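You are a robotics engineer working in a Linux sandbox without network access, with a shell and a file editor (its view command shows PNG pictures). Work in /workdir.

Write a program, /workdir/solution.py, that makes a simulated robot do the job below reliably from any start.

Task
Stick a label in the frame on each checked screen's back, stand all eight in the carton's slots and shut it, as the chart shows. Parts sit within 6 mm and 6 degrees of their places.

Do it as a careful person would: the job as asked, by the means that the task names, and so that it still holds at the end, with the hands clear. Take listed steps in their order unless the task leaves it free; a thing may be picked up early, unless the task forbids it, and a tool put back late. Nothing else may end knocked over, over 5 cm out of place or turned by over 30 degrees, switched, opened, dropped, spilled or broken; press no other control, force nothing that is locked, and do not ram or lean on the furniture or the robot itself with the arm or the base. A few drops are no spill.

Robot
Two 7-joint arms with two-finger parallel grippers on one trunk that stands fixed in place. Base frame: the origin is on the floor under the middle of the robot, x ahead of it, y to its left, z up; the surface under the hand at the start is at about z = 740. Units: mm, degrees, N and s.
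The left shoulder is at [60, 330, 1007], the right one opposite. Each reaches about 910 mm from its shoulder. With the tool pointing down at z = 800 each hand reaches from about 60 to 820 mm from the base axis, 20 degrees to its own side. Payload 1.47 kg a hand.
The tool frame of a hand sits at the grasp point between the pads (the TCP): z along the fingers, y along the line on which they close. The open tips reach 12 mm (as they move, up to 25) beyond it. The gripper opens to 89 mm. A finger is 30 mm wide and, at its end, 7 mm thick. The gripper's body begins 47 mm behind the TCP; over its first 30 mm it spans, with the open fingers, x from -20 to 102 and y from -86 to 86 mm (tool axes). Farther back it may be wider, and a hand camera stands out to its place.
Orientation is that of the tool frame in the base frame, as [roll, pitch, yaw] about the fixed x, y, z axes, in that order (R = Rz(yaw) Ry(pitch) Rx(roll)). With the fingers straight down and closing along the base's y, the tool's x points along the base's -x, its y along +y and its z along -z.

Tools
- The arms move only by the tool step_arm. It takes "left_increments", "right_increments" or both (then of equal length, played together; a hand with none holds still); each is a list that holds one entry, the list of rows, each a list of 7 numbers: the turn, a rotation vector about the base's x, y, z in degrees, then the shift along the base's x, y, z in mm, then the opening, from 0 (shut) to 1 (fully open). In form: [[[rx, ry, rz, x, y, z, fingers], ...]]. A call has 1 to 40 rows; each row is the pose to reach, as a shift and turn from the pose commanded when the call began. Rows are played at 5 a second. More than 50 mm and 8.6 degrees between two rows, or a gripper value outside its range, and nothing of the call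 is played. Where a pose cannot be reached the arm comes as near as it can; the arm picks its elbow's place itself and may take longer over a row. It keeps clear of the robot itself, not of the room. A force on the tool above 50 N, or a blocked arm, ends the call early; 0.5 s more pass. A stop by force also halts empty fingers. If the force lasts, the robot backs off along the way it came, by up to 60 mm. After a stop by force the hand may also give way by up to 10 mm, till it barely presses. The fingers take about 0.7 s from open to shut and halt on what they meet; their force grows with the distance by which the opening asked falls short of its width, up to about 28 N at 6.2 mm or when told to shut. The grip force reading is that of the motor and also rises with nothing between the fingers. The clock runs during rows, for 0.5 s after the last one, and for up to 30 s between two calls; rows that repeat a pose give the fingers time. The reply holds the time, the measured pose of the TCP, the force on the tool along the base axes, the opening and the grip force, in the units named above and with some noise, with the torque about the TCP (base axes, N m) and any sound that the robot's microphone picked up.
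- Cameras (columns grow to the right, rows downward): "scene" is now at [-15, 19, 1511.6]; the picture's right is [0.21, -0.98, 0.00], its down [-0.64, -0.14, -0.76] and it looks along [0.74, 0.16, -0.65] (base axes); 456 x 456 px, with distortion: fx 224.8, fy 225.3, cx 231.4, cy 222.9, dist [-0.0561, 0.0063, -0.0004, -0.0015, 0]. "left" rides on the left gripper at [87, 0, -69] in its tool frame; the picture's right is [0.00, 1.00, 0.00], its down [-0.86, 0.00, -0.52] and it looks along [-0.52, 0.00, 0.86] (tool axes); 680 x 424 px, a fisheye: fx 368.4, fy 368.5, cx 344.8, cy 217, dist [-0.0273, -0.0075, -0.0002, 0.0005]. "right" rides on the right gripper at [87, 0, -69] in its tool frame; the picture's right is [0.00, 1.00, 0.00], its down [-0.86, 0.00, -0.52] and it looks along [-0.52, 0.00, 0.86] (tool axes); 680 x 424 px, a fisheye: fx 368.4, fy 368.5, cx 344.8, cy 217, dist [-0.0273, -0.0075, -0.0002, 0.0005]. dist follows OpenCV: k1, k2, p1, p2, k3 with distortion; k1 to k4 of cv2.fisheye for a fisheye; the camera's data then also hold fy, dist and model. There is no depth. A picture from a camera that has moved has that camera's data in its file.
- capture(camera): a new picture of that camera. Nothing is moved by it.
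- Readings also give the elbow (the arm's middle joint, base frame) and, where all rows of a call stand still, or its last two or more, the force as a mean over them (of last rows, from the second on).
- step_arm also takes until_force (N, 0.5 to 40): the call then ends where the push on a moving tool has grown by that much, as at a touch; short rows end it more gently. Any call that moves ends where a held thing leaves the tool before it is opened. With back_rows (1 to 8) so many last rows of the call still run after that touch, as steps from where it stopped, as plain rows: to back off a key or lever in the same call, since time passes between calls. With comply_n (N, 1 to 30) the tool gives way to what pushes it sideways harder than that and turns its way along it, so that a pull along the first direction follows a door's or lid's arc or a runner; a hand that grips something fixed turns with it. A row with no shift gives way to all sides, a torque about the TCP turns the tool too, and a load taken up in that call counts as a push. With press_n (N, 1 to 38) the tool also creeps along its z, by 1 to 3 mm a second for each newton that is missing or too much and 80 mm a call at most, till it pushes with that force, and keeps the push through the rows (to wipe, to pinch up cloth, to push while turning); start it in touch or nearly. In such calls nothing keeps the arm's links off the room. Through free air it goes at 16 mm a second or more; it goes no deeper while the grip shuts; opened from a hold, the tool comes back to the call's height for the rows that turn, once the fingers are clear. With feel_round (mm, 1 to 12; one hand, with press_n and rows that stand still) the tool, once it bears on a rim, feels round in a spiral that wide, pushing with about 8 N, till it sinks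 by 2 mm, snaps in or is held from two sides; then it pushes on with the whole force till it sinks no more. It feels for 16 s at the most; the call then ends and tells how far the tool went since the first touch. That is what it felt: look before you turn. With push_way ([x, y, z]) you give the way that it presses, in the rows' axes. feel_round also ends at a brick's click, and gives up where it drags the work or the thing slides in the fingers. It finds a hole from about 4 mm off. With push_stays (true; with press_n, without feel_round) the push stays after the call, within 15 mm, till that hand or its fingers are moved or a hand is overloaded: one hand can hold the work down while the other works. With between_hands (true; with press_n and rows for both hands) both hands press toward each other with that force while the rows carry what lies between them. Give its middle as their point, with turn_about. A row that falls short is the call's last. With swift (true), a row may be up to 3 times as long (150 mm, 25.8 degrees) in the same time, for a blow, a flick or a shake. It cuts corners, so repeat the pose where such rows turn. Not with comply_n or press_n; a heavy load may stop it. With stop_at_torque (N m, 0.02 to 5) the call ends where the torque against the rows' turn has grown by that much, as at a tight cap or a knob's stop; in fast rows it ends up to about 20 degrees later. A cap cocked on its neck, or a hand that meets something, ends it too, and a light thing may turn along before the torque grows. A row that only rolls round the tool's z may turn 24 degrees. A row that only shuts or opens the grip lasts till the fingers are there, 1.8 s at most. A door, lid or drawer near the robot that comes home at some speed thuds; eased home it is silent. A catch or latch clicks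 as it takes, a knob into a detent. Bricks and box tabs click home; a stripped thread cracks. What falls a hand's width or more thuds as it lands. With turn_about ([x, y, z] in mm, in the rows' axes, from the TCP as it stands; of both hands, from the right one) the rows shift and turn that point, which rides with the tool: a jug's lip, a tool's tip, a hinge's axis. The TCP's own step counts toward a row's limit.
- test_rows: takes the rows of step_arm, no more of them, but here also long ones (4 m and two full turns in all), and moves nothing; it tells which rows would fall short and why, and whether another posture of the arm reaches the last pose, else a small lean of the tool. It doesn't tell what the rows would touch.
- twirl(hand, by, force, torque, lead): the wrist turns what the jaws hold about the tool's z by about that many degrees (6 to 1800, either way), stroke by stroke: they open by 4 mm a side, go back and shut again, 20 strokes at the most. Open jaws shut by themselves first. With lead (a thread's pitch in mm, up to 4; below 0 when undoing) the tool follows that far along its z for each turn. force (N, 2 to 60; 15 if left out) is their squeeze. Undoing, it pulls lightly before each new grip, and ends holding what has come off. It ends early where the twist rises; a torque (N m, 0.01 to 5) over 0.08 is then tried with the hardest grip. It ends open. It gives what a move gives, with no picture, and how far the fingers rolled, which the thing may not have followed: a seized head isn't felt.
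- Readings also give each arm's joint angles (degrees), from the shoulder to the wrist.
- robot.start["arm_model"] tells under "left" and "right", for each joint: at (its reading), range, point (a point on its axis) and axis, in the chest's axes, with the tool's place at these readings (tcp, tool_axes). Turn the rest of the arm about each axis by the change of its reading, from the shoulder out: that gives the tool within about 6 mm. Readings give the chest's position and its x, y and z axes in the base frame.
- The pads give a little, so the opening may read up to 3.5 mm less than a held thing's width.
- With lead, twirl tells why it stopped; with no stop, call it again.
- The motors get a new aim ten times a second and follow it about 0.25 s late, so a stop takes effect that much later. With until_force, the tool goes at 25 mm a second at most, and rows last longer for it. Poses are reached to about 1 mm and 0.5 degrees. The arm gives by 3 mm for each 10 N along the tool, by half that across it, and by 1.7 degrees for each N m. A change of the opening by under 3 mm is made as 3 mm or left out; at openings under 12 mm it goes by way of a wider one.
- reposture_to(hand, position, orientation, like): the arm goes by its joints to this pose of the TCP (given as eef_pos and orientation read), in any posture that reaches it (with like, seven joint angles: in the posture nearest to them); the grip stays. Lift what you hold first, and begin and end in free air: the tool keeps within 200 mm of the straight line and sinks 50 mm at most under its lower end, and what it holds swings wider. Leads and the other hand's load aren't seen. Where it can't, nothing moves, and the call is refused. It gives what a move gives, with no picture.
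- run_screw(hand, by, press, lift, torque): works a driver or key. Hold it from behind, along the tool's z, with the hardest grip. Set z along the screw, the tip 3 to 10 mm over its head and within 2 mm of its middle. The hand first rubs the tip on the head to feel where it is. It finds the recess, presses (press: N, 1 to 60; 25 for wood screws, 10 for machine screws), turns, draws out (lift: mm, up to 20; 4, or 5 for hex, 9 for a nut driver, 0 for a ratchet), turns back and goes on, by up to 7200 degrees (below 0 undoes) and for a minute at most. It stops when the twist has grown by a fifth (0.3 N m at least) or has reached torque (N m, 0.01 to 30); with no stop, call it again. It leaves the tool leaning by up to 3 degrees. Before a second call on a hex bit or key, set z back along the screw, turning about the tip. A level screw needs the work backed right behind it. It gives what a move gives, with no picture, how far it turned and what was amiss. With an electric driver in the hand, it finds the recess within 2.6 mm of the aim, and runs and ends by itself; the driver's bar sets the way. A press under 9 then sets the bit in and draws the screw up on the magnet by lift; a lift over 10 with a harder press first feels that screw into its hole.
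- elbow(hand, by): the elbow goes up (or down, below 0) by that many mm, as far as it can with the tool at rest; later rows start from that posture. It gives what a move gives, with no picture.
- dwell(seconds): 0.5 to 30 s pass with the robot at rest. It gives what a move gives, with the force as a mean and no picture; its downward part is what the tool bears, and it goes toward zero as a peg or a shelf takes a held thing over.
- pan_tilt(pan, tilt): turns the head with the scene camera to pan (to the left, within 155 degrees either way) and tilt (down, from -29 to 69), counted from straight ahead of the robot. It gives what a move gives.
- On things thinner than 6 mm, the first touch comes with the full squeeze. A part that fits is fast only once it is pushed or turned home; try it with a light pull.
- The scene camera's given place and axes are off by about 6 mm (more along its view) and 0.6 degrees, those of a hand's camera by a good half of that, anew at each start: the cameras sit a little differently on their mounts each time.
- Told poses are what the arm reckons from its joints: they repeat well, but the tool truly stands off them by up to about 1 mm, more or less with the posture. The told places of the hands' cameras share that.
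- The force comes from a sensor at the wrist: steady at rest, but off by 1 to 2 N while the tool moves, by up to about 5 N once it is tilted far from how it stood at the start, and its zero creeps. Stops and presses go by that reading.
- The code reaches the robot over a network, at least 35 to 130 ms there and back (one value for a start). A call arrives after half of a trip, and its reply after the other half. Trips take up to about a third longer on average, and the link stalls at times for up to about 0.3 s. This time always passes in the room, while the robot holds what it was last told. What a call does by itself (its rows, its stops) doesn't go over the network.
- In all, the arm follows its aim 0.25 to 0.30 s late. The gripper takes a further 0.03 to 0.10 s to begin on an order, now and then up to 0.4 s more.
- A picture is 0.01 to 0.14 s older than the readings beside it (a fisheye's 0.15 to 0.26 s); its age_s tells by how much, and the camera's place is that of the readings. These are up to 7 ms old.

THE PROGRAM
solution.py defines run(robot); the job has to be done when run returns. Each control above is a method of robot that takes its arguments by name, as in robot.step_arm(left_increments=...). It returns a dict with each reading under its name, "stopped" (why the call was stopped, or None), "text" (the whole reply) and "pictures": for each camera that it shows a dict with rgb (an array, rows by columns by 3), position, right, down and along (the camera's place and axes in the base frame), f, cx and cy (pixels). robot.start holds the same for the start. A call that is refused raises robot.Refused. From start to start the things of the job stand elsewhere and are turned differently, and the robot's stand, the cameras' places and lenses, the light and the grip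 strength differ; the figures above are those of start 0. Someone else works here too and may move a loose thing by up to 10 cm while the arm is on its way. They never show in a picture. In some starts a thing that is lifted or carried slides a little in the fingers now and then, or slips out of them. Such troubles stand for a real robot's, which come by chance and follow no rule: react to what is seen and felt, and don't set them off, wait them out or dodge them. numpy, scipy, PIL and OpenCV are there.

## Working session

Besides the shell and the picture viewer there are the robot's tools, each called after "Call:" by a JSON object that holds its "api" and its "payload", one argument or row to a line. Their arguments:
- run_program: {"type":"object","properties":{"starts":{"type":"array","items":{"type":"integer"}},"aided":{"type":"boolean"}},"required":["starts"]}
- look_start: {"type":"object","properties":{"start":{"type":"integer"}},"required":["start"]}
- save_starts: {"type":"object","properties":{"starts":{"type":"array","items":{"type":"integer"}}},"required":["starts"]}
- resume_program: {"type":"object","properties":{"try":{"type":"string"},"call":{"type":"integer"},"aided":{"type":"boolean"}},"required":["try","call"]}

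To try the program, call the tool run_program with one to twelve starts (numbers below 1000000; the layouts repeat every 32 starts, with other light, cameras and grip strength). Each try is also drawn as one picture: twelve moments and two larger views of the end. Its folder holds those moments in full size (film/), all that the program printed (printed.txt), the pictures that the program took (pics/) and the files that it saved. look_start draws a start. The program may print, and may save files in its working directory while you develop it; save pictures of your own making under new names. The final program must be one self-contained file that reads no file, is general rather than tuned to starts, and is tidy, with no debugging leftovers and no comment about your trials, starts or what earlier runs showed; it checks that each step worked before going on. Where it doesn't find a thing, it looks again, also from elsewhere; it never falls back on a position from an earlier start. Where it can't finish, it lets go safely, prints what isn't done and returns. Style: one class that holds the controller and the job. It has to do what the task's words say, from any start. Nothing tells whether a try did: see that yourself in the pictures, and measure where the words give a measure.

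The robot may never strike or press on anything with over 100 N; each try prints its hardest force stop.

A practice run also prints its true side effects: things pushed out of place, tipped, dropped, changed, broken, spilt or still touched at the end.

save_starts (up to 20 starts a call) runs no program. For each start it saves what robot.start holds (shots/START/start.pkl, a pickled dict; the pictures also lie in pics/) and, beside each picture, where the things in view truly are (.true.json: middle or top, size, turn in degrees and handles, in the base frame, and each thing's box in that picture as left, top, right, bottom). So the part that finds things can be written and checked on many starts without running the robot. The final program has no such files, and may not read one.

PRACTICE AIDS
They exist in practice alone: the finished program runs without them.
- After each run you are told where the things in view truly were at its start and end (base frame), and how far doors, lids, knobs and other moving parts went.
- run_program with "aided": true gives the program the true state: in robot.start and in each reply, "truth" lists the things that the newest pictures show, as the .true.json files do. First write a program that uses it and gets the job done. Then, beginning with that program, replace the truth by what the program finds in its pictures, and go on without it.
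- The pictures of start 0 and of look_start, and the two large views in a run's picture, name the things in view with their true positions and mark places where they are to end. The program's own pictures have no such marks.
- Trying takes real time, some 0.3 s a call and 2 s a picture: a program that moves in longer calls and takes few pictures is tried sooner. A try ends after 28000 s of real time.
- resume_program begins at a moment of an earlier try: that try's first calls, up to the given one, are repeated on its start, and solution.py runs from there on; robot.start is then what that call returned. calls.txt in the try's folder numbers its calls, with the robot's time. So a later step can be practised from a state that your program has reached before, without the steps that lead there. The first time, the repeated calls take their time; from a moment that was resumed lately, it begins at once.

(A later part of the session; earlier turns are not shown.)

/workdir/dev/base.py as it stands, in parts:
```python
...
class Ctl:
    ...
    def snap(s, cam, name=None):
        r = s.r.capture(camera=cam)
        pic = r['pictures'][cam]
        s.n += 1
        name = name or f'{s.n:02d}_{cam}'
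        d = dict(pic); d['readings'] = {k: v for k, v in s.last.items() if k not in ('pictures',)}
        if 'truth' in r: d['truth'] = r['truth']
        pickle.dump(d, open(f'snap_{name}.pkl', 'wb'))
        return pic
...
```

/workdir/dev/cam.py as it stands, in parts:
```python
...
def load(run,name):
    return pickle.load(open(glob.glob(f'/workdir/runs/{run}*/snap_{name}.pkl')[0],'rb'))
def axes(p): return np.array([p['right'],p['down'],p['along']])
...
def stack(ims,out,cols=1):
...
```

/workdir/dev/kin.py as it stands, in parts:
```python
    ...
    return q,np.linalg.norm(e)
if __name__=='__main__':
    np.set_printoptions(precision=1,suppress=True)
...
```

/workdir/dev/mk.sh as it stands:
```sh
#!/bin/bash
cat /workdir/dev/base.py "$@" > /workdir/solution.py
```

```bash
cd /workdir; ls runs/017_start13 | tr '\n' ' '; cat dev/crop.py; cat runs/017_start13/printed.txt | cut -c1-260 | head -40; cat shots/0/pics/*scene.true.json | head -c 1500
```

```text
calls.txt film film.png pics printed.txt snap_calL.pkl snap_calR.pkl snap_carton.pkl snap_done0.pkl snap_done1.pkl snap_done2.pkl snap_done3.pkl snap_done4.pkl snap_frame0.pkl snap_frame1.pkl snap_frame2.pkl snap_frame3.pkl snap_frame4.pkl snap_held0.pkl snap_held1.pkl snap_held2.pkl snap_held3.pkl snap_held4.pkl snap_in0.pkl snap_in1.pkl snap_in2.pkl snap_in3.pkl snap_lab0.pkl snap_lab1.pkl snap_lab2.pkl snap_lab3.pkl snap_lab4.pkl snap_over0.pkl snap_over1.pkl snap_over2.pkl snap_over3.pkl snap_rack0.pkl snap_rack1.pkl snap_rack2.pkl snap_rack3.pkl snap_rack4.pkl solution.py import sys,pickle,glob,os
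from PIL import Image, ImageDraw
import numpy as np
# usage: crop.py run out scale cols x0,y0,x1,y1 name...   (box in the upright picture)
d,out,sc,cols=sys.argv[1],sys.argv[2],float(sys.argv[3]),int(sys.argv[4])
box=tuple(map(int,sys.argv[5].split(',')))
ims=[]
for n in sys.argv[6:]:
    for f in sorted(glob.glob(f'/workdir/runs/{d}*/snap_{n}.pkl')):
        p=pickle.load(open(f,'rb'))
        im=Image.fromarray(p['rgb'])
        if p['model']=='fisheye': im=im.rotate(180)
        im=im.crop(box)
        g=float(os.environ.get('GAMMA',0.65))
        im=Image.fromarray((255*(np.asarray(im)/255.)**g).astype('uint8'))
        im=im.resize((int(im.width*sc),int(im.height*sc)),Image.LANCZOS)
        ImageDraw.Draw(im).text((5,5),os.path.basename(f)[5:-4],fill=(255,255,0))
        ims.append(im)
w=max(i.width for i in ims);h=max(i.height for i in ims)
W=Image.new('RGB',(w*cols,h*((len(ims)+cols-1)//cols)))
for i,m in enumerate(ims): W.paste(m,((i%cols)*w,(i//cols)*h))
W.save('/workdir/pics/'+out+'.png')
pad 510.0 0.0
0 al 25 w (2.8, 0.4) [69, -29, -86, 139, -92, 10, -30] ([86, -45, -103, 137, -126, 22, -8], [-5, 10, 0, 131, 35, 47, -121]) [20, 6, 9, 153, 142, 73, -78] [112, -40, -51, 144, -82, 69, 12] screen ([0, 2, 0], -90.0, 180) label ([0, 0, 1], -89.0, 45)
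  press [0.24, -1.89, 3.11] label ([3, -1, -1], -89.0, 0) screen ([1, 1, 0], -90.0, 180) [126, -46, -71, 116, -43, 85, -23]
  over ([0, 0, 1], 131.0, 90) [17, 50, 4, 56, 22, 67, -78]
  in [-0.67, -0.72, -0.11] [-0.72, -0.73, 0.32] ([0, 0, 0], 0.0, 90) t 57.8
1 al 15 w (2.8, 0.4) [71, -30, -83, 140, -96, 14, -22] ([89, -44, -102, 138, -126, 24, -3], [13, 13, -13, 126, 26, 45, -109]) [35, 10, -12, 148, 126, 78, -71] [112, -40, -52, 144, -82, 69, 11] screen ([0, 1, 0], -90.0, 180) label ([1, -1, 1], -90.0, 45)
  press [-0.21, -0.79, 3.42] label ([4, 0, 0], -90.0, 0) screen ([0, 0, 0], -90.0, 180) [126, -46, -71, 116, -43, 85, -23]
  over ([0, -1, 0], -125.0, 90) [28, 51, -11, 52, 23, 73, -74]
  in [-0.45, -0.23, -0.33] [-0.61, -0.19, 0.07] ([0, -1, 0], 180.0, 90) t 105.8
2 al 10 w (2.8, 0.4) [75, -32, -80, 140, -97, 19, -18] ([93, -42, -100, 139, -126, 26, 2], [26, 19, -26, 118, 25, 47, -106]) [48, 13, -28, 146, 121, 84, -68] [112, -40, -52, 144, -82, 69, 11] screen ([0, 1, 0], -90.0, 180) label ([0, 0, 0], -92.0, 45)
  press [-1.26, -0.81, 2.66] label ([2, 0, -1], -90.0, 0) screen ([0, 1, 0], -90.0, 180) [125, -46, -71, 116, -43, 84, -23]
  over ([0, 1, 0], 49.0, 90) [36, 50, -23, 54, 28, 76, -75]
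  in [-0.44, 0.06, -0.2] [-0.51, 0.09, 0.34] ([0, 0, 0], 179.0, 90) t 154.5
3 al 5 w (2.8, 0.4) [79, -32, -78, 140, -99, 23, -12] ([98, -40, -100, 139, -125, 29, 5], [35, 26, -34, 111, 25, 50, -104]) [60, 19, -42, 142, 117, 91, -63] [112, -40, -52, 144, -82, 69, 11] screen ([0, 1, 0], -90.0, 180) label ([0, 1, 0], -90.0, 45)
  press [-0.16, -0.66, 2.92] label ([0, 0, -1], -89.0, 0) screen ([0, 1, -2], -90.0, 180) [125, -46, -71, 116, -44, 85, -23]
  over ([0, 0, 0], -127.0, 90) [46, 53, -39, 54, 36, 80, -76]
  in [-0.17, -0.03, -0.13] [-0.33, 0.19, 0.3] ([0, 0, 0], 180.0, 90) t 200.9
4 al 0 w (2.8, 0.4) [84, -32, -78, 140, -98, 27, -9] ([103, -38, -100, 139, -124, 32, 10], [46, 38, -48, 102, 33, 56, -106]) [121, -84, -96, 142, 45, 11, -46] [112, -40, -52, 144, -82, 69, 12] screen ([-1, 1, -2], -90.0, 180) label ([0, 0, 1], -91.0, 45)
  press [-1.22, 0.17, 2.09] label ([80, -12, -186], 104.0, 20) screen ([0, 1, -2], -90.0, 180) [125, -46, -71, 116, -43, 84, -23]
t=239.6 left p=[626.0, 2.1, 943.6] o=[179.9, 0.0, -90.0] err=[-22.5   2.1  22.3],0.1 F=[-0.1, 0.3, -0.5] T=[-0.03, -0.04, 0.0] w=2.8 ff=24.6 q=[175.3, -64.3, -99.3, 60.4, -63.1, 95.0, -35.2] 
Traceback (most recent call last):
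  File "solution.py", line 200, in run
    go(left=[hold(V(F[0] + 30, (py + 60) / 2 + 30, 960), RL, al), hold(V(min(X[0], px + 120), py, 930), RL, al), hold(X + V(0, 0, 90), RL, al)], hold=1)
    ~~^^^^^^^^^^^^^^^^^^^^^^^^^^^^^^^^^^^^^^^^^^^^^^^^^^^^^^^^^^^^^^^^^^^^^^^^^^^^^^^^^^^^^^^^^^^^^^^^^^^^^^^^^^^^^^^^^^^^^^^^^^^^^^^^^^^^^^^^^^^^^^^^^^
  File "solution.py", line 150, in go
    r = c.go(quiet=True, **k)
  File "solution.py", line 58, in go
    s.show(h); raise RuntimeError('fell short')
               ^^^^^^^^^^^^^^^^^^^^^^^^^^^^^^^^
RuntimeError: fell short
{"time_s": 0.0, "things": [{"name": "checked screen", "centre": [455.0, 430.0, 783.0], "size": [75.0, 163.0, 3.0], "yaw": 0.0, "tilt": 90, "foot_top_z": [746.0, 821.0], "box": [136, 262, 177, 281]}, {"name": "stock label", "centre": [537.0, -28.0, 815.0], "size": [22.0, 40.0, 0.0], "yaw": -90.0, "tilt": 0, "foot_top_z": [815.0, 816.0], "box": [271, 265, 277, 274]}, {"name": "checked screen", "centre": [485.0, 430.0, 783.0], "size": [75.0, 163.0, 3.0], "yaw": 0.0, "tilt": 90, "foot_top_z": [746.0, 821.0], "box": [140, 256, 180, 274]}, {"name": "stock label", "centre": [537.0, -60.0, 815.0], "size": [22.0, 40.0, 0.0], "yaw": -90.0, "tilt": 0, "foot_top_z": [815.0, 816.0], "box": [280, 267, 286, 276]}, {"name": "checked screen", "centre": [515.0, 430.0, 783.0], "size": [75.0, 163.0, 3.0], "yaw": 0.0, "tilt": 90, "foot_top_z": [746.0, 821.0], "box": [143, 251, 183, 269]}, {"name": "stock label", "centre": [537.0, -92.0, 815.0], "size": [22.0, 40.0, 0.0], "yaw": -90.0, "tilt": 0, "foot_top_z": [815.0, 816.0], "box": [288, 268, 295, 278]}, {"name": "checked screen", "centre": [545.0, 430.0, 783.0], "size": [75.0, 163.0, 3.0], "yaw": 0.0, "tilt": 90, "foot_top_z": [746.0, 821.0], "box": [147, 246, 184, 264]}, {"name":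 "stock label", "centre": [537.0, -124.0, 815.0], "size": [22.0, 40.0, 0.0], "yaw": -90.0, "tilt": 0, "foot_top_z": [815.0, 816.0], "box": [296, 270, 303, 279]}, {"name": "checked screen", "centre": [575.0, 430.0, 783.0], "size": [75.0, 163.0, 3.0], "yaw": 0.0, "tilt": 
```

```bash
cd /workdir; GAMMA=0.8 python3 dev/crop.py 017_start13 out 1 2 0,0,680,424 calL calR carton rack0 lab0 frame0
```

```text
(no output)
```

View /workdir/pics/out.png

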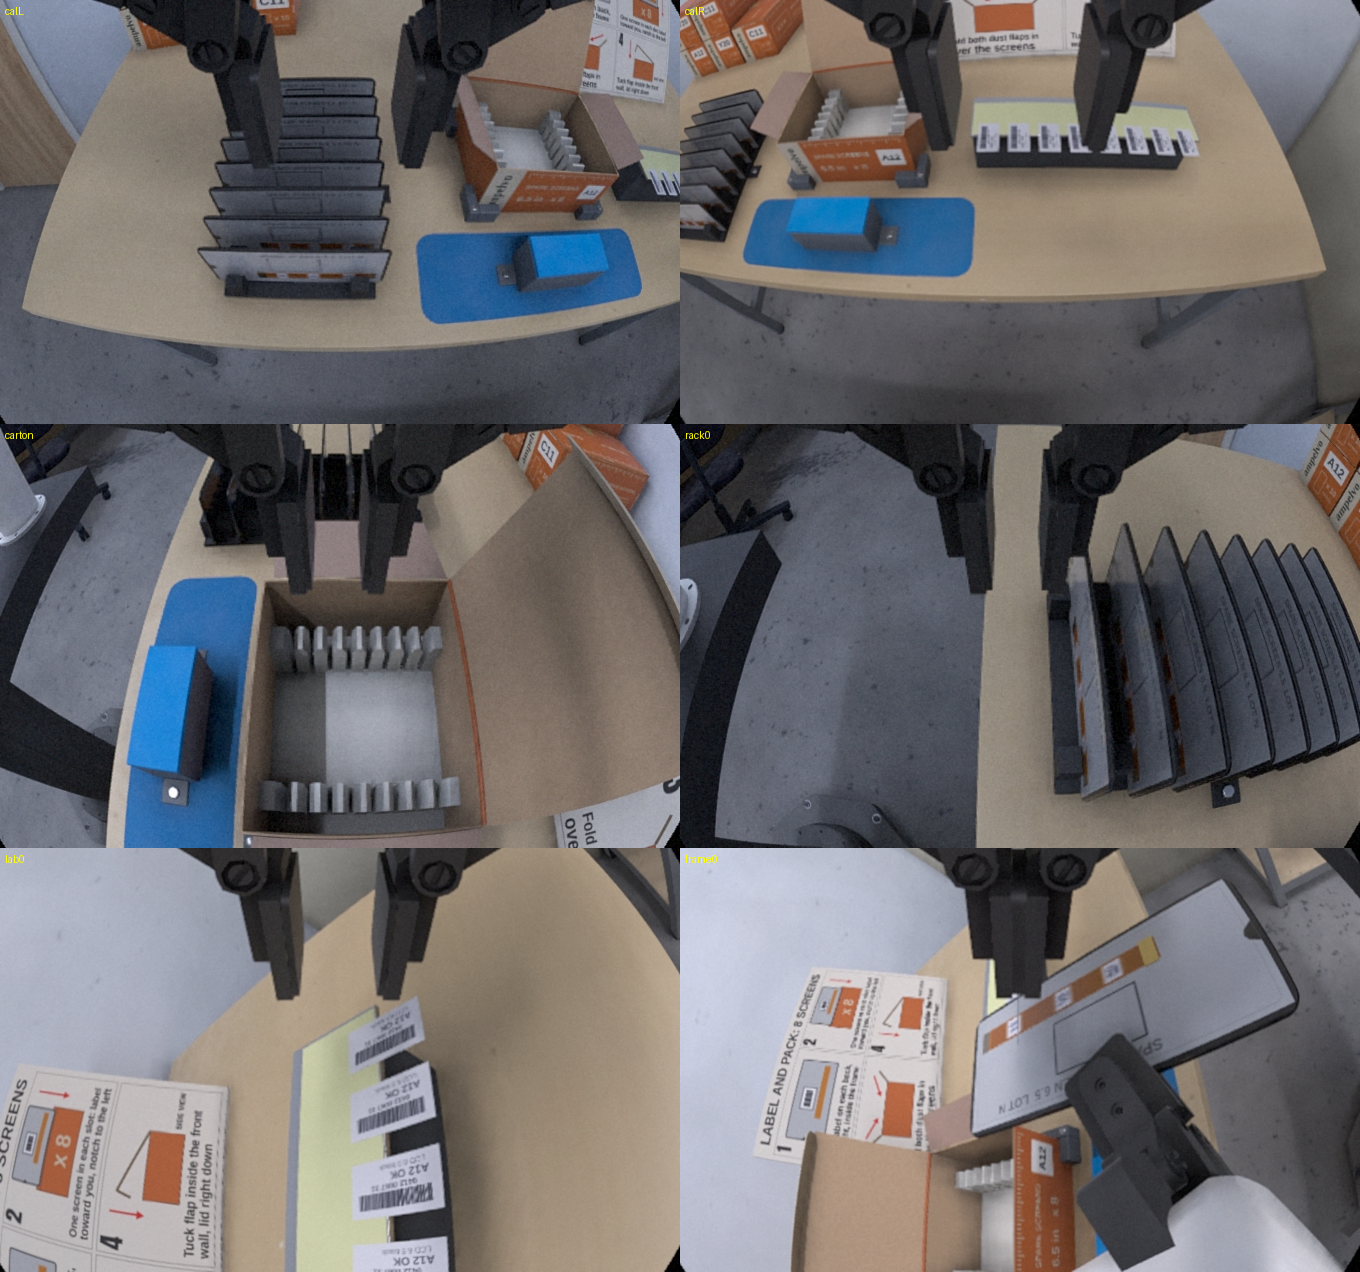

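```bash
cd /workdir; cat > /tmp/a.py <<'E'
import sys; sys.path.insert(0,'dev')
from cam import *
from scipy.spatial.transform import Rotation as Rot
S=[pickle.load(open(f'shots/{i}/start.pkl','rb')) for i in range(16)]
for i,s in enumerate(S):
    print(i,s['chest position'],s['left_eef_pos'],s['right_eef_pos'],s['left_width'],s['right_width'],s['head pan, tilt'], round(s['pictures']['left']['f'],1), round(s['pictures']['right']['f'],1), s['pictures']['left']['rgb'].shape)
print(S[0]['pictures']['left'].keys())
ims=[]
for i in (0,3,6,9):
    im=Image.fromarray(S[i]['pictures']['right']['rgb']).rotate(180).crop((130,0,550,170)).resize((840,340),Image.LANCZOS)
    ims.append(Image.fromarray((255*(np.asarray(im)/255.)**0.6).astype('uint8')))
stack(ims,'out',2)
E
python3 /tmp/a.py
```

```text
0 [-0.0, -0.1, 1007.0] [425.8, 352.2, 1033.8] [380.9, -90.1, 1101.2] 88.7 88.7 [12.4, 40.6] 368.4 368.4 (424, 680, 3)
1 [-0.0, -0.2, 1007.1] [359.0, 292.0, 1089.1] [462.2, -24.2, 1086.3] 88.9 88.9 [14.7, 44.8] 368.4 368.4 (424, 680, 3)
2 [-0.2, -0.0, 1006.9] [362.3, 148.1, 1088.3] [365.4, -140.8, 1091.6] 89.0 89.0 [2.2, 52.6] 368.4 368.4 (424, 680, 3)
3 [0.1, -0.1, 1006.9] [385.2, 256.7, 1070.3] [450.6, -105.5, 998.6] 88.8 88.8 [5.4, 50.4] 368.4 368.4 (424, 680, 3)
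4 [0.0, 0.1, 1007.0] [446.9, 120.1, 1015.6] [391.9, -246.0, 1102.4] 88.7 88.7 [-5.6, 54.6] 368.4 368.4 (424, 680, 3)
5 [0.2, 0.1, 1006.9] [429.2, 340.3, 1050.9] [387.9, -52.8, 1056.2] 88.9 88.9 [10.1, 36.2] 368.4 368.4 (424, 680, 3)
6 [-0.1, -0.0, 1007.1] [429.2, 255.5, 1079.8] [358.8, -158.0, 1093.7] 88.8 88.8 [2.8, 53.1] 368.4 368.4 (424, 680, 3)
7 [-0.0, -0.1, 1007.1] [382.7, 259.0, 1084.9] [440.1, -144.5, 1039.5] 88.8 88.8 [7.4, 51.4] 368.4 368.4 (424, 680, 3)
8 [-0.0, 0.2, 1006.9] [421.3, 191.3, 1036.6] [352.5, -170.4, 1100.3] 88.8 88.8 [-4.8, 44.8] 368.4 368.4 (424, 680, 3)
9 [-0.2, -0.1, 1006.9] [454.5, 276.2, 1046.7] [440.7, -140.4, 1008.5] 88.8 88.8 [1.1, 46.9] 368.4 368.4 (424, 680, 3)
10 [-0.1, 0.0, 1007.0] [417.1, 201.0, 1037.6] [430.2, -169.8, 1046.5] 88.8 88.8 [2.5, 54.8] 368.4 368.4 (424, 680, 3)
11 [-0.0, 0.1, 1007.0] [383.4, 258.7, 1102.5] [381.3, -90.0, 1079.6] 88.8 88.8 [6.5, 46.5] 368.4 368.4 (424, 680, 3)
12 [-0.0, 0.0, 1006.9] [379.0, 264.6, 1098.5] [456.7, -78.2, 1038.0] 88.7 88.7 [6.3, 53.4] 368.4 368.4 (424, 680, 3)
13 [-0.1, -0.0, 1007.0] [470.4, 243.8, 1015.1] [413.9, -206.8, 1038.6] 88.8 88.8 [4.0, 55.6] 368.4 368.4 (424, 680, 3)
14 [-0.1, -0.1, 1007.0] [395.8, 351.6, 1088.4] [462.7, -23.2, 1074.0] 88.8 88.8 [11.6, 50.9] 368.4 368.4 (424, 680, 3)
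15 [0.0, -0.0, 1006.9] [389.9, 249.5, 1052.4] [427.2, -178.1, 1017.8] 88.8 88.8 [-1.0, 47.5] 368.4 368.4 (424, 680, 3)
dict_keys(['position', 'right', 'down', 'along', 'f', 'cx', 'cy', 'fy', 'dist', 'model', 'age_s', 'rgb'])
```

View /workdir/pics/out.png

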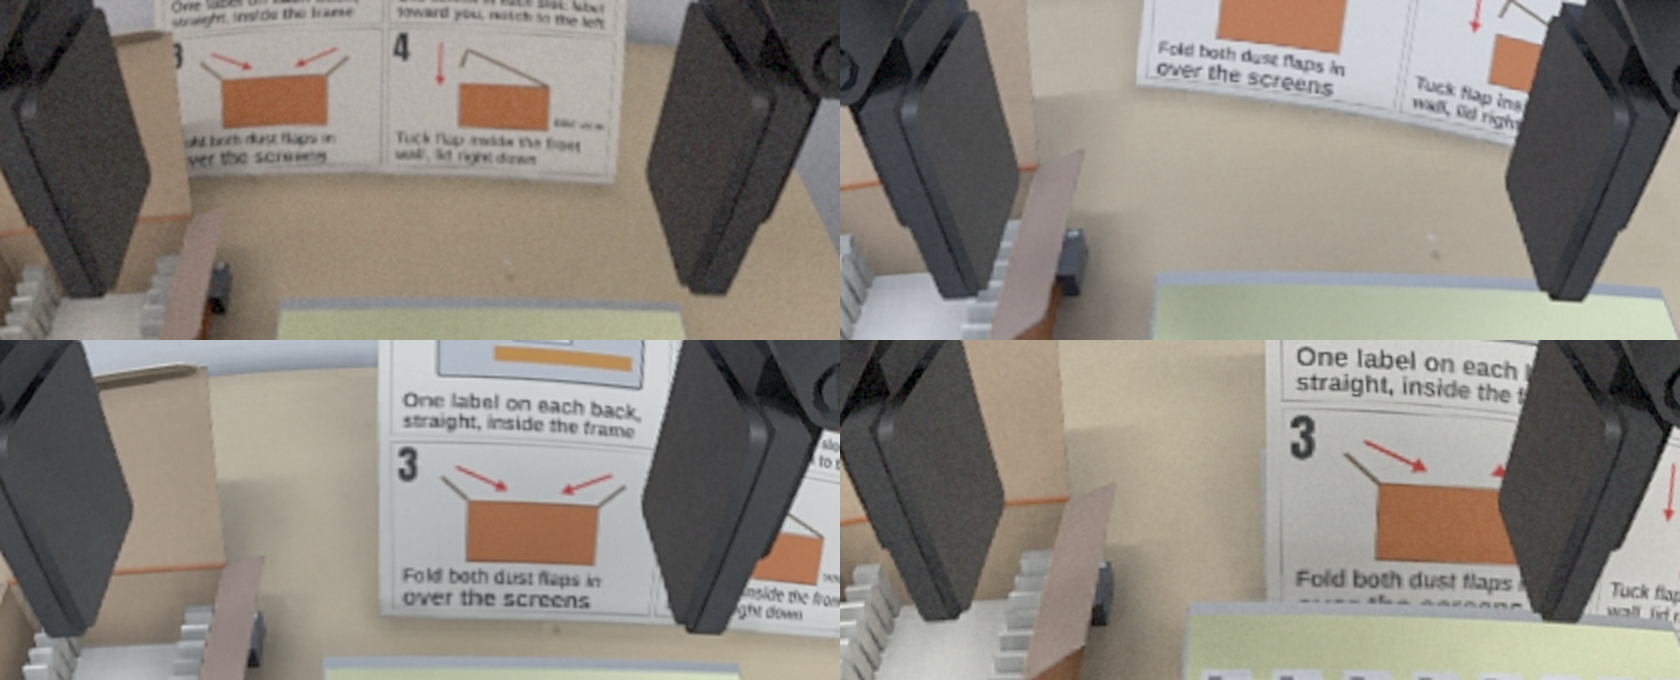

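```bash
cd /workdir; cat > dev/vis.py <<'E'
import cv2
import numpy as np
from scipy.spatial.transform import Rotation

X, Y, Z = np.eye(3)


def vec(*a):
    return np.array(a, float)


def sin(deg):
    return np.sin(np.radians(deg))


def cos(deg):
    return np.cos(np.radians(deg))


def turn(axis, deg=1.0):
    """Rotation matrix for deg degrees about axis."""
    return Rotation.from_rotvec(np.asarray(axis, float) * deg, degrees=True).as_matrix()


def turn_between(a, b):
    """Rotation vector (degrees, outer axes) that takes orientation a to b."""
    return Rotation.from_matrix(b @ a.T).as_rotvec(degrees=True)


def pose(at=(0, 0, 0), axes=np.eye(3)):
    """Homogeneous transform from a place and a rotation matrix."""
    m = np.eye(4)
    m[:3, :3], m[:3, 3] = axes, at
    return m


def apply(m, points):
    return np.asarray(points, float) @ m[:3, :3].T + m[:3, 3]


inv = np.linalg.inv


def project(cam, points):
    """Pixels at which base-frame points show in a picture."""
    c = apply(inv(cam['pose']), points)
    k = cam['dist']
    if cam['model'] == 'fisheye':
        r = np.hypot(c[..., 0], c[..., 1]) + 1e-9
        t = np.arctan2(r, c[..., 2])
        s = t * (1 + k[0] * t**2 + k[1] * t**4 + k[2] * t**6 + k[3] * t**8) / r
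    else:
        depth = np.maximum(c[..., 2], 1e-3)
        r2 = np.minimum((c[..., 0]**2 + c[..., 1]**2) / depth**2, 4)
        s = (1 + k[0] * r2 + k[1] * r2**2) / depth
    return np.stack([cam['cx'] + cam['f'] * c[..., 0] * s, cam['cy'] + cam['fy'] * c[..., 1] * s], -1)


def sample(image, uv):
    """Interpolated values of an image; NaN outside it."""
    flat = uv.reshape(-1, 2).astype(np.float32)
    pad = np.zeros((-len(flat) % 1000, 2), np.float32)
    values = cv2.remap(image, np.r_[flat, pad].reshape(-1, 1000, 2), None, cv2.INTER_LINEAR,
                       borderValue=(np.nan,) * 4)
    return values.reshape(-1, *image.shape[2:])[:len(flat)].reshape(*uv.shape[:-1], *image.shape[2:])


def channel(cam, weights=(1, 1, 1)):
    """A lightly smoothed mix of the picture's colours."""
    mix = cam['rgb'].astype(np.float32) @ np.float32(weights) / np.sum(weights)
    return cv2.GaussianBlur(mix.astype(np.float32), (0, 0), 0.7)


def edge(a, b, bright, step=2.0):
    """Model of a straight edge: rows of (point, direction, way to its brighter side)."""
    a, b = vec(*a), vec(*b)
    length = np.linalg.norm(b - a)
    n = max(2, round(length / step))
    return np.array([(a + (b - a) * (i + 0.5) / n, (b - a) / length, bright) for i in range(n)], float)


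def in_picture(cam, model, where):
    """Pixels of a model's points, and the unit normals toward the brighter side."""
    point, along, bright = model[:, 0], model[:, 1], model[:, 2]
    uv = project(cam, apply(where, point))
    tangent = project(cam, apply(where, point + 0.2 * along)) - uv
    normal = tangent[:, ::-1] * (1, -1) / (np.linalg.norm(tangent, axis=1, keepdims=True) + 1e-9)
    side = project(cam, apply(where, point + 0.2 * bright)) - uv
    return uv, normal * np.sign(np.sum(normal * side, 1, keepdims=True))


def scan(cam, image, model, where, shifts, gap=2.0):
    """How well the model's edges match the picture, for each shift in the model's axes."""
    _, normal = in_picture(cam, model, where)
    uv = project(cam, apply(where, model[None, :, 0] + shifts[:, None]))
    light, dark = sample(image, uv + gap * normal), sample(image, uv - gap * normal)
    return np.nan_to_num(np.clip((light - dark) / (light + dark + 10) / 0.08, -1, 1)).mean(1)


def search(cam, image, model, where, span, step=1.0, yaws=(0,)):
    """The best matching pose on a grid of shifts (within span) and turns about the model's z."""
    grid = np.meshgrid(*[np.arange(-s, s + step / 2, step) for s in span])
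    shifts = np.stack(grid, -1).reshape(-1, 3)
    best = (-2, where)
    for yaw in yaws:
        turned = where @ pose(axes=turn(Z, yaw))
        score = scan(cam, image, model, turned, shifts)
        if score.max() > best[0]:
            best = score.max(), turned @ pose(shifts[score.argmax()])
    return best[1]


def fit(views, model, where, spread, reach=5.0):
    """Refine a model's pose on the edges in one or more (picture, channel) views.

    spread: how far each of the three shifts and three turns may be off. Returns the
    pose and, for each point in each view, 1 if it lies on an edge, 0 if not, NaN if unseen.
    """
    spread = vec(*spread)
    x = np.zeros(6)

    def placed(x):
        return where @ pose(x[:3] * spread[:3], turn(x[3:] * spread[3:]))

    for r in (reach, reach, 3, 3, 2, 2):
        offsets = np.arange(-r - 1, r + 1.01, 0.5)
        slopes, misses, found = [], [], []
        for cam, image in views:
            uv, normal = in_picture(cam, model, placed(x))
            line = uv[:, None] + normal[:, None] * offsets[:, None]
            aside = normal[:, None, ::-1] * (1, -1)
            profile = sum(sample(image, line + k * aside) for k in (-1.2, 0, 1.2)) / 3
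            seen = np.isfinite(profile).all(1)
            profile = np.nan_to_num(profile)
            rise = (profile[:, 2:] - profile[:, :-2]) / (profile.mean(1, keepdims=True) + 10)
            k = 1 + (rise * np.exp(-(offsets[1:-1] / (2 * r))**2))[:, 1:-1].argmax(1)
            a, b, c = (rise[np.arange(len(k)), k + d] for d in (-1, 0, 1))
            misses.append(offsets[k + 1] + 0.25 * np.clip((a - c) / np.minimum(a - 2 * b + c, -1e-6), -2, 2))
            found.append(np.where(seen, np.clip(b / 0.04 - 0.5, 0, 1), np.nan))
            moved = [project(cam, apply(placed(x + 0.01 * d), model[:, 0])) - uv for d in np.eye(6)]
            slopes.append(np.sum(np.stack(moved, 1) * normal[:, None], 2) / 0.01)
        slope, miss, found = np.concatenate(slopes), np.concatenate(misses), np.concatenate(found)
        dx = np.zeros(6)
        for scale in (r, r / 2, r / 4, 0.5):
            weight = np.nan_to_num(found) / (1 + ((miss - slope @ dx) / scale)**2)**2
            dx = np.linalg.solve(slope.T @ (slope * weight[:, None]) + np.eye(6), slope.T @ (weight * miss) - x)
        x += dx
    return placed(x), np.where(np.isnan(found), np.nan, (found > 0.5) & (np.abs(miss - slope @ dx) < 1))
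E
cat > dev/vt.py <<'E'
import sys; sys.path.insert(0,'/workdir/dev')
from vis import *
import pickle, glob
from PIL import Image, ImageDraw
def cam_of(p):
    c=dict(p); c['pose']=pose(p['position'],np.array([p['right'],p['down'],p['along']]).T); return c
def tool_of(r,h): return pose(r[h+'_eef_pos'],Rotation.from_euler('xyz',r[h+'_orientation'],degrees=True).as_matrix())
def start(i): return pickle.load(open(f'/workdir/shots/{i}/start.pkl','rb'))
def snap(run,name): return cam_of(pickle.load(open(glob.glob(f'/workdir/runs/{run}*/snap_{name}.pkl')[0],'rb')))
def draw(cam,items,box=None,s=2,g=0.7,pad=25):
    P=[project(cam,apply(w,m[:,0])) for m,w,*_ in items]
    H,W=cam['rgb'].shape[:2]
    if box is None:
        A=np.concatenate(P); box=(max(0,int(A[:,0].min()-pad)),max(0,int(A[:,1].min()-pad)),min(W,int(A[:,0].max()+pad)),min(H,int(A[:,1].max()+pad)))
    im=Image.fromarray((255*(cam['rgb']/255.)**g).astype('uint8')).crop(box); im=im.resize((int(im.width*s),int(im.height*s)),Image.LANCZOS); d=ImageDraw.Draw(im)
    for uv,it in zip(P,items):
        ok=it[2] if len(it)>2 else np.ones(len(uv))
        for (u,v),o in zip(uv,ok):
            u,v=(u+.5-box[0])*s,(v+.5-box[1])*s
            d.ellipse([u-1,v-1,u+1,v+1],fill=(0,255,0) if o==1 else (255,0,0))
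    return im.rotate(180) if cam['model']=='fisheye' else im
def stack(ims,cols=1,out='out'):
    ims=[Image.fromarray(i) if isinstance(i,np.ndarray) else i for i in ims]
    w=max(i.width for i in ims);h=max(i.height for i in ims)
    W=Image.new('RGB',(w*cols,h*((len(ims)+cols-1)//cols)))
    for i,m in enumerate(ims): W.paste(m,((i%cols)*w,(i//cols)*h))
    W.save(f'/workdir/pics/{out}.png')
def six(m): return np.round(np.r_[m[:3,3],Rotation.from_matrix(m[:3,:3]).as_rotvec(degrees=True)],2)
np.set_printoptions(suppress=True,linewidth=200)
E
cat > /tmp/a.py <<'E'
import sys; sys.path.insert(0,'/workdir/dev')
from vt import *
def fingers(w,zt,a=11,t=6.3):
    m=[]
    for s in (1,-1):
        i,o=s*w/2,s*(w/2+t)
        m+=[edge((a,i+s*.8,zt),(a,o-s*.8,zt),Z,.6),edge((a-2,i,zt),(-a+2,i,zt),-s*Y,1.5),edge((-a,i,zt-2),(-a,i,zt-30),-s*Y),edge((a,o,zt-1),(a,o,zt-10),s*Y,1)]
    return np.concatenate(m)
if __name__=='__main__':
  ims=[];A=[]
  for i in range(16):
    s=start(i)
    for h in ('left','right'):
        c=cam_of(s['pictures'][h]); T=tool_of(s,h); mount=inv(T)@c['pose']
        m=fingers(s[h+'_width'],12); im=channel(c)
        w=search(c,im,m,T,(7,7,7),1)
        w,ok=fit([(c,im)],m,w,(4,4,4,.4,.4,.4))
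        A.append(six(inv(T)@w))
        print(i,h,A[-1],round(np.nanmean(ok),2))
        if i in (0,3,6): ims.append(draw(c,[(m,w,ok)],box=(130,250,550,424)))
  print(np.mean(A,0),np.std(A,0),six(mount))
  stack(ims,2)
E
python3 /tmp/a.py
```

```text
0 left [ 1.6  -0.57 -6.64 -0.1  -0.    0.07] 0.5
0 right [-1.57  1.08  0.72 -0.18  0.02  0.08] 0.57
1 left [-5.98  1.91  1.51  0.36  0.06 -0.21] 0.65
1 right [-8.39  2.25 -2.92  0.36  0.05 -0.24] 0.65
2 left [-5.13 -0.82  8.31  0.05 -0.01  0.04] 0.6
2 right [-0.93 -2.36 -5.17 -0.33  0.02  0.24] 0.6
3 left [-2.31 -1.42 -2.44 -0.31  0.02  0.22] 0.52
3 right [-1.76 -3.6   3.46 -0.21  0.03  0.19] 0.49
4 left [ 2.31 -1.63 -7.51 -0.13 -0.01  0.15] 0.49
4 right [ 6.28 -2.45 -2.82  0.07 -0.   -0.05] 0.44
5 left [-0.15  1.82 -5.32  0.4   0.02 -0.25] 0.56
5 right [ 5.29  0.53 -6.37 -0.04  0.    0.03] 0.3
6 left [ 1.8   2.42 -6.77  0.21 -0.01 -0.17] 0.49
6 right [ 2.21  4.06 -2.18  0.59  0.09 -0.38] 0.65
7 left [-1.25  0.74  5.45 -0.12  0.    0.09] 0.55
7 right [ 2.46 -3.65 -5.17 -0.14 -0.02  0.13] 0.48
8 left [-0.45 -4.25  3.23 -0.49  0.03  0.35] 0.51
8 right [-2.79  1.9   1.17  0.25 -0.01 -0.13] 0.49
9 left [ 2.38  1.95 -1.45  0.21  0.01 -0.13] 0.49
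9 right [-3.86  0.16 -0.81  0.07  0.01 -0.01] 0.48
10 left [-0.99 -3.24 -3.73 -0.22 -0.01  0.17] 0.49
10 right [-3.5  -0.06  1.99 -0.41  0.05  0.29] 0.55
11 left [-1.53 -0.9   1.99  0.17 -0.01 -0.1 ] 0.48
11 right [-1.38 -3.31 -4.48 -0.33  0.06  0.21] 0.55
12 left [-0.35  0.96 -6.92 -0.2   0.02  0.13] 0.54
12 right [ 0.21  1.67  0.51  0.08 -0.01 -0.05] 0.6
13 left [-0.64 -0.43  0.46 -0.06  0.    0.05] 0.49
13 right [-2.29 -1.5  -6.48 -0.1   0.    0.07] 0.5
14 left [-2.56  1.16 -0.98  0.1   0.   -0.05] 0.49
14 right [-2.11  1.52  1.59 -0.17 -0.01  0.14] 0.47
15 left [ 1.2   1.94 -5.06  0.19 -0.   -0.11] 0.49
15 right [-3.63 -0.45 -3.81 -0.27  0.05  0.18] 0.56
[-0.8690625 -0.1428125 -1.77      -0.021875   0.01375    0.0296875] [3.00318826 2.09736328 3.9510323  0.25380156 0.02619041 0.17066935] [ 86.6    0.8  -69.6  -24.41 -24.36  87.51]
```

View /workdir/pics/out.png

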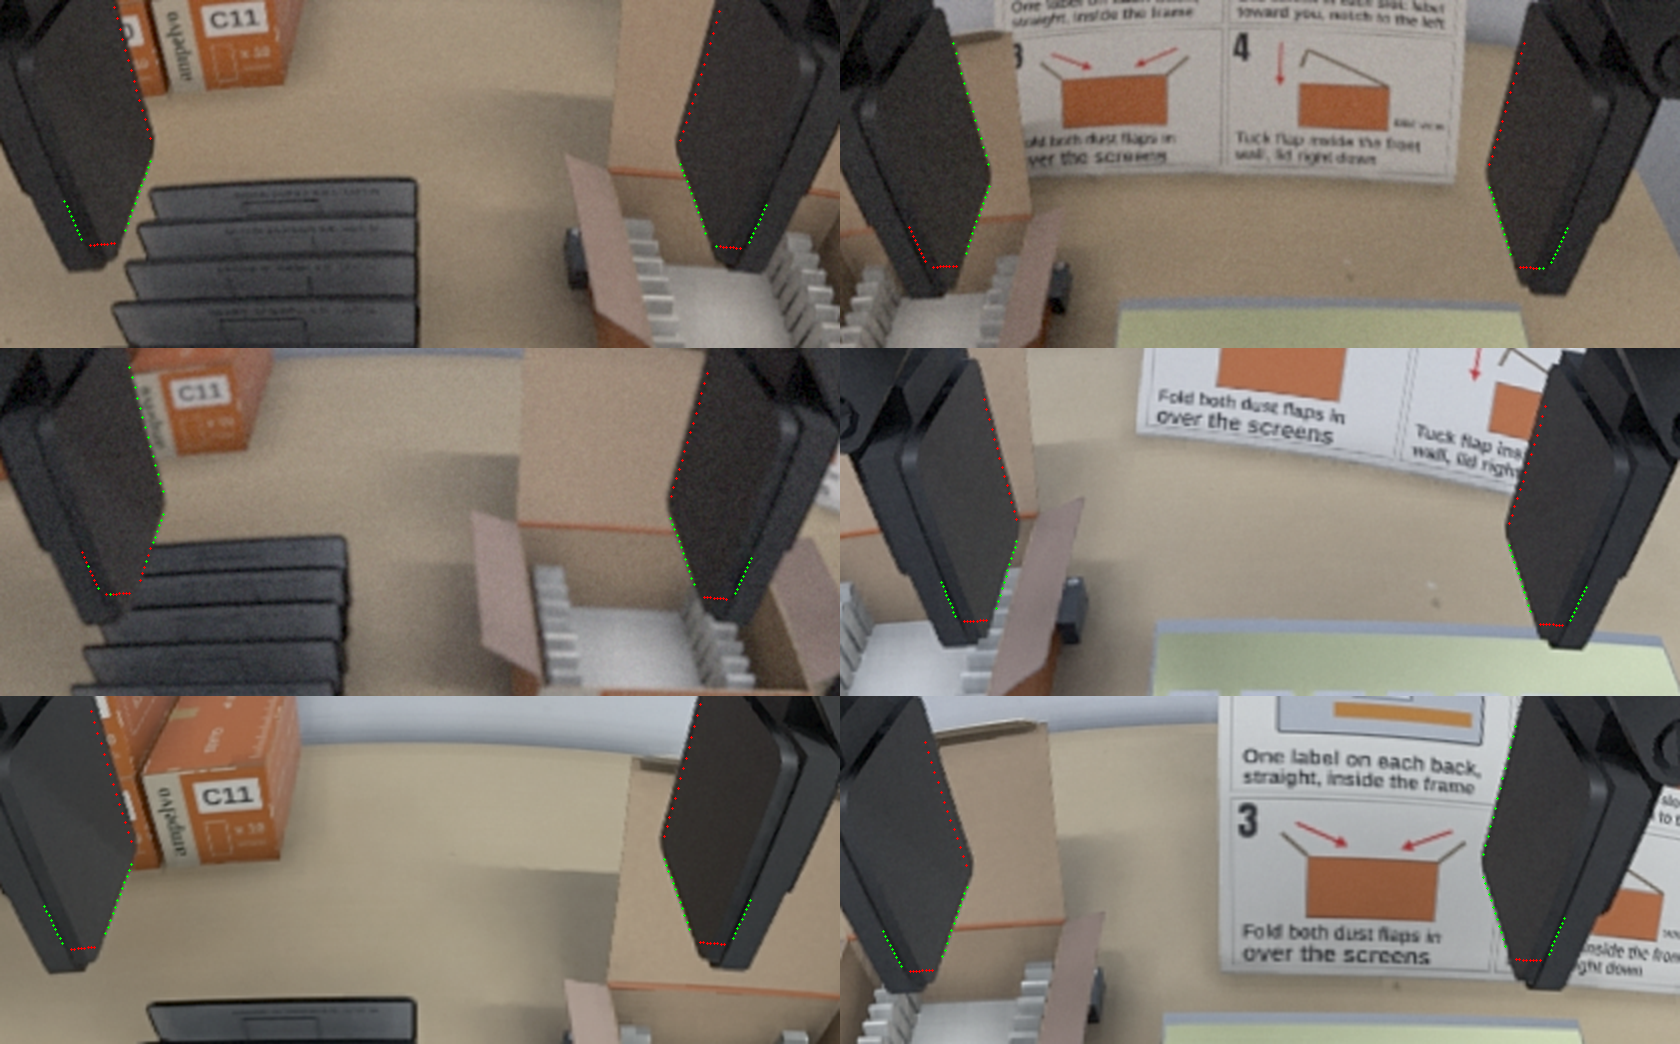

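```bash
cd /workdir; cat > /tmp/b.py <<'E'
import sys; sys.path.insert(0,'/workdir/dev')
from vt import *
def fingers(w,zt,a=15,t=7,b=15,di=0):
    m=[]
    for s in (1,-1):
        i,o=s*(w/2+di),s*(w/2+t)
        m+=[edge((a,i+s*2.2,zt),(a,o-s*.8,zt),Z,.4),edge((b-3,i,zt),(-b+3,i,zt),-s*Y,2),edge((-b,i,zt-3),(-b,i,zt-30),-s*Y,2.5),edge((a,o,zt-1),(a,o,zt-10),s*Y,.8)]
    return np.concatenate(m)
D=[]
for i in range(16):
    s=start(i)
    for h in ('left','right'):
        c=cam_of(s['pictures'][h]); T=tool_of(s,h); D.append((c,channel(c),T,s[h+'_width']))
def trial(ims=None,**k):
    A=[];O=[]
    for j,(c,im,T,wd) in enumerate(D):
        m=fingers(wd,12,**k)
        w=search(c,im,m,T,(7,6,7),1)
        w,ok=fit([(c,im)],m,w,(4,4,4,.4,.4,.4))
        A.append(six(inv(T)@w));O.append(np.nanmean(ok))
        if ims is not None and j in (1,7,13,12): ims.append(draw(c,[(m,w,ok)],box=(130,250,550,424)))
    print(k,np.round(np.mean(O),3),np.round(np.mean(A,0),2),np.round(np.std(A,0),2))
if __name__=='__main__':
    for k in (dict(),dict(b=14),dict(b=13),dict(a=14,b=14),dict(t=6.3),dict(t=7.5),dict(a=14,b=14,t=6.5)): trial(**k)
    ims=[];trial(ims);stack(ims,2)
E
time python3 /tmp/b.py
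```

```text
{} 0.855 [ 1.15 -0.1  -2.46  0.02  0.11 -0.02] [2.76 1.99 4.18 0.11 0.04 0.13]
{'b': 14} 0.73 [ 0.49 -0.1  -1.78  0.01  0.03 -0.01] [2.75 1.96 4.1  0.17 0.02 0.19]
{'b': 13} 0.518 [ 0.64 -0.13 -1.92 -0.    0.02 -0.02] [2.75 1.94 4.09 0.16 0.02 0.19]
{'a': 14, 'b': 14} 0.513 [ 1.61 -0.12 -1.89  0.01  0.01 -0.02] [2.75 1.96 4.08 0.17 0.02 0.18]
{'t': 6.3} 0.703 [ 0.93 -0.1  -2.04  0.01 -0.02 -0.  ] [2.81 1.97 4.09 0.13 0.03 0.13]
{'t': 7.5} 0.968 [ 0.56 -0.15 -1.89  0.03 -0.01  0.  ] [2.61 2.01 3.9  0.11 0.03 0.15]
{'a': 14, 'b': 14, 't': 6.5} 0.492 [ 1.57 -0.09 -1.86  0.02 -0.   -0.01] [2.76 1.96 4.08 0.17 0.02 0.18]
{} 0.855 [ 1.15 -0.1  -2.46  0.02  0.11 -0.02] [2.76 1.99 4.18 0.11 0.04 0.13]
real	0m7.762s
user	0m7.382s
sys	0m0.911s
```

View /workdir/pics/out.png

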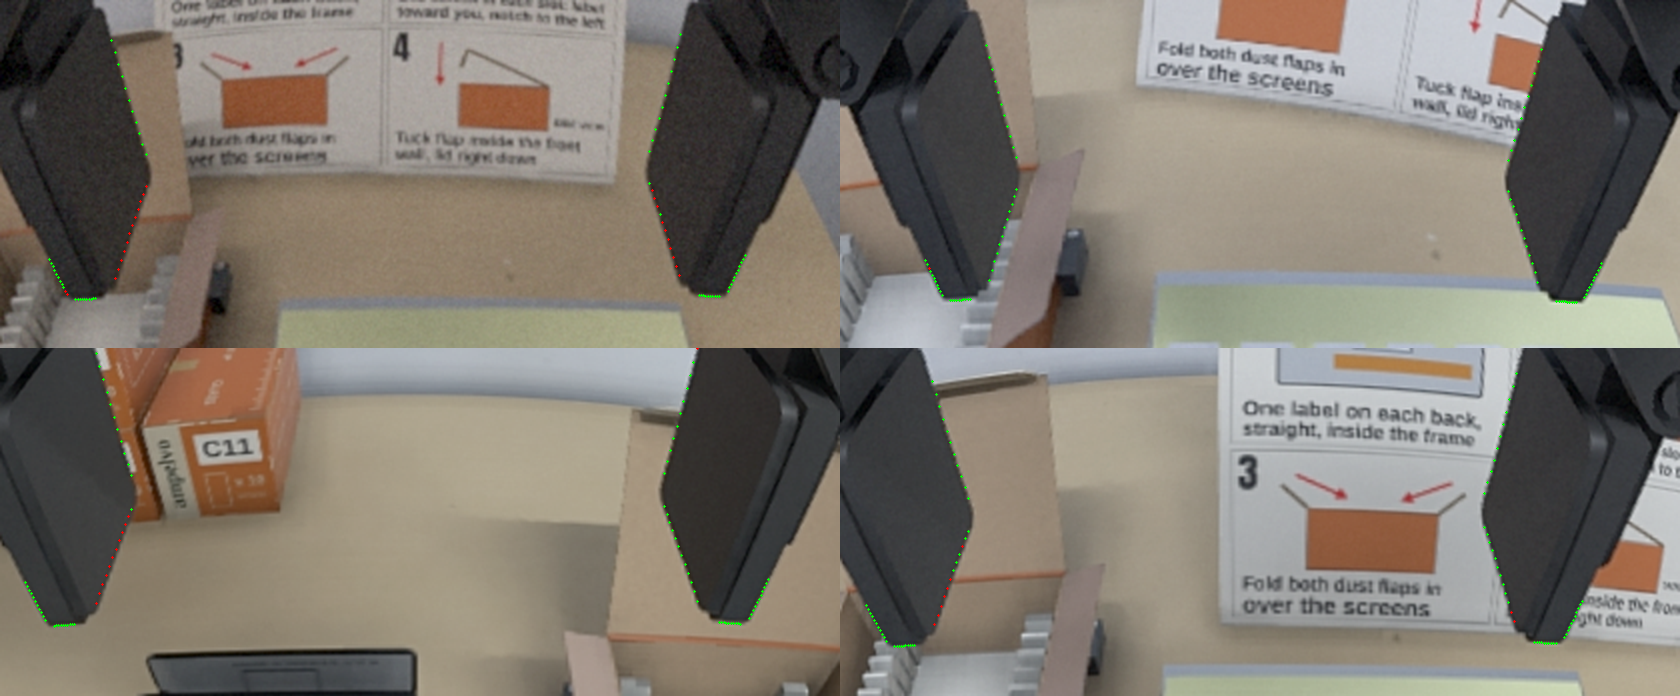

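```bash
cd /workdir; cat > /tmp/c.py <<'E'
import sys; sys.path.insert(0,'/workdir/dev'); sys.path.insert(0,'/tmp')
from vt import *
def fingers(w,zt,a=15,t=7.5,b=15,di=0):
    m=[]
    for s in (1,-1):
        i,o=s*(w/2+di),s*(w/2+t)
        m+=[edge((a,i+s*2.2,zt),(a,o-s*.8,zt),Z,.4),edge((a,o,zt-1),(a,o,zt-10),s*Y,.8)]
        if w>10: m+=[edge((b-3,i,zt),(-b+3,i,zt),-s*Y,2),edge((-b,i,zt-3),(-b,i,zt-30),-s*Y,2.5)]
    return np.concatenate(m)
for st in (12,13):
  s=start(st)
  for h,names in (('left',['calL','carton','rack0','rack1','in1','held0']),('right',['calR','lab0','lab1','done0','frame0'])):
    c=cam_of(s['pictures'][h]); T=tool_of(s,h); im=channel(c)
    m=fingers(s[h+'_width'],12); w=search(c,im,m,T,(7,7,9),1); w,ok=fit([(c,im)],m,w,(4,4,4,.4,.4,.4)); off=inv(T)@w
    print(st,h,six(off),np.nanmean(ok).round(2))
    for n in names:
        c=snap(f'017_start{st}',n); r=c['readings']; T=tool_of(r,h); im=channel(c); wd=r[h+'_width']
        m=fingers(wd,22); w=search(c,im,m,T@off,(0,0,4),.5); w1,ok1=fit([(c,im)],m,w,(0.01,0.01,4,0,0,0)); w,ok=fit([(c,im)],m,w,(4,4,4,0,0,0))
        print('   ',n,wd,'zt',22+six(inv(T@off)@w1)[2],np.nanmean(ok1).round(2),'free',six(inv(T@off)@w)[:3],np.nanmean(ok).round(2))
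E
time python3 /tmp/c.py
```

```text
12 left [ 1.94  1.33 -7.12  0.21  0.04 -0.2 ] 0.98
    calL 40.1 zt 23.92 0.86 free [-0.72 -0.12  2.74] 1.0
    carton 16.0 zt 24.2 0.39 free [-2.2  -0.46  4.93] 0.74
    rack0 16.0 zt 24.87 0.16 free [-1.95 -0.82  4.85] 0.92
    rack1 16.0 zt 24.8 0.23 free [-1.88 -0.59  4.25] 0.86Traceback (most recent call last):
  File "/tmp/c.py", line 17, in <module>
    c=snap(f'017_start{st}',n); r=c['readings']; T=tool_of(r,h); im=channel(c); wd=r[h+'_width']
  File "/workdir/dev/vt.py", line 9, in snap
    def snap(run,name): return cam_of(pickle.load(open(glob.glob(f'/workdir/runs/{run}*/snap_{name}.pkl')[0],'rb')))
                                                       ~~~~~~~~~~~~~~~~~~~~~~~~~~~~~~~~~~~~~~~~~~~~~~~~~~^^^
IndexError: list index out of range

real	0m0.459s
user	0m0.590s
sys	0m0.059s
```

```bash
cd /workdir; cat > /tmp/c.py <<'E'
import sys; sys.path.insert(0,'/workdir/dev'); sys.path.insert(0,'/tmp')
from vt import *
def fingers(w,zt,a=15,t=7.5,b=15,di=0,S=(1,-1)):
    m=[]
    for s in S:
        i,o=s*(w/2+di),s*(w/2+t)
        m+=[edge((a,i+s*2.2,zt),(a,o-s*.8,zt),Z,.4),edge((a,o,zt-1),(a,o,zt-10),s*Y,.8)]
        if w>10: m+=[edge((b-3,i,zt),(-b+3,i,zt),-s*Y,2),edge((-b,i,zt-3),(-b,i,zt-30),-s*Y,2.5)]
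    return np.concatenate(m)
ims=[]
for st in (12,13):
  s=start(st)
  for h,names in (('left',['calL','carton','rack0','held0']),('right',['calR','lab0','frame0'])):
    c=cam_of(s['pictures'][h]); T=tool_of(s,h); im=channel(c)
    m=fingers(s[h+'_width'],12); w=search(c,im,m,T,(7,7,9),1); w,ok=fit([(c,im)],m,w,(4,4,4,.4,.4,.4)); off=inv(T)@w
    print(st,h,six(off),np.nanmean(ok).round(2))
    for n in names:
        c=snap(f'017_start{st}',n); r=c['readings']; T=tool_of(r,h); im=channel(c); wd=r[h+'_width']; o=[];it=[]
        for sg in (1,-1):
            m=fingers(wd,22,S=(sg,)); w=search(c,im,m,T@off,(0,2,4),.5); w,ok=fit([(c,im)],m,w,(0,3,4,0,0,0)); o+=[six(inv(T@off)@w)[1:3]+(0,22),np.nanmean(ok).round(2)]; it.append((m,w,ok))
        print('   ',n,wd,*o)
        if st==13 and n in('calR','lab0','frame0','held0'): ims.append(draw(c,it,box=(230,240,460,380),s=3.5))
stack(ims,2)
E
time python3 /tmp/c.py
```

```text
12 left [ 1.94  1.33 -7.12  0.21  0.04 -0.2 ] 0.98
    calL 40.1 [-0.24 24.04] 1.0 [ 0.03 23.76] 1.0
    carton 16.0 [-0.73 24.13] 0.64 [ 0.02 24.35] 0.49
    rack0 16.0 [-0.87 24.85] 0.71 [-0.71 24.18] 0.76
    held0 0.0 [-1.9 24.4] 1.0 [ 0.9  24.37] 1.0
12 right [ 3.75  1.68  0.38  0.12 -0.04 -0.08] 1.0
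    calR 40.1 [-0.01 23.98] 1.0 [-0.16 24.04] 0.82
    lab0 23.9 [-0.46 24.15] 0.76 [-0.75 24.21] 0.76
    frame0 0.4 [-1.42 23.05] 1.0 [ 0.54 23.05] 1.0
13 left [ 0.87 -0.35  0.33  0.01 -0.04  0.05] 1.0
    calL 39.6 [ 0.11 23.89] 0.71 [-0.05 23.79] 0.89
    carton 15.6 [-0.57 24.14] 0.51 [ 0.12 24.18] 0.6
    rack0 15.6 [-0.63 24.2 ] 0.71 [-0.79 23.99] 0.8
    held0 2.8 [-1.33 24.68] 1.0 [ 0.39 24.68] 1.0
13 right [-0.66 -1.42 -6.6  -0.01  0.02  0.01] 1.0
    calR 40.0 [-0.06 23.95] 0.96 [ 0.04 23.74] 0.96
    lab0 24.0 [-0.06 23.27] 0.76 [ 0.17 23.27] 0.76
    frame0 0.4 [-0.57 22.41] 0.95 [ 1.41 22.49] 0.86
real	0m1.347s
user	0m1.418s
sys	0m0.123s
```

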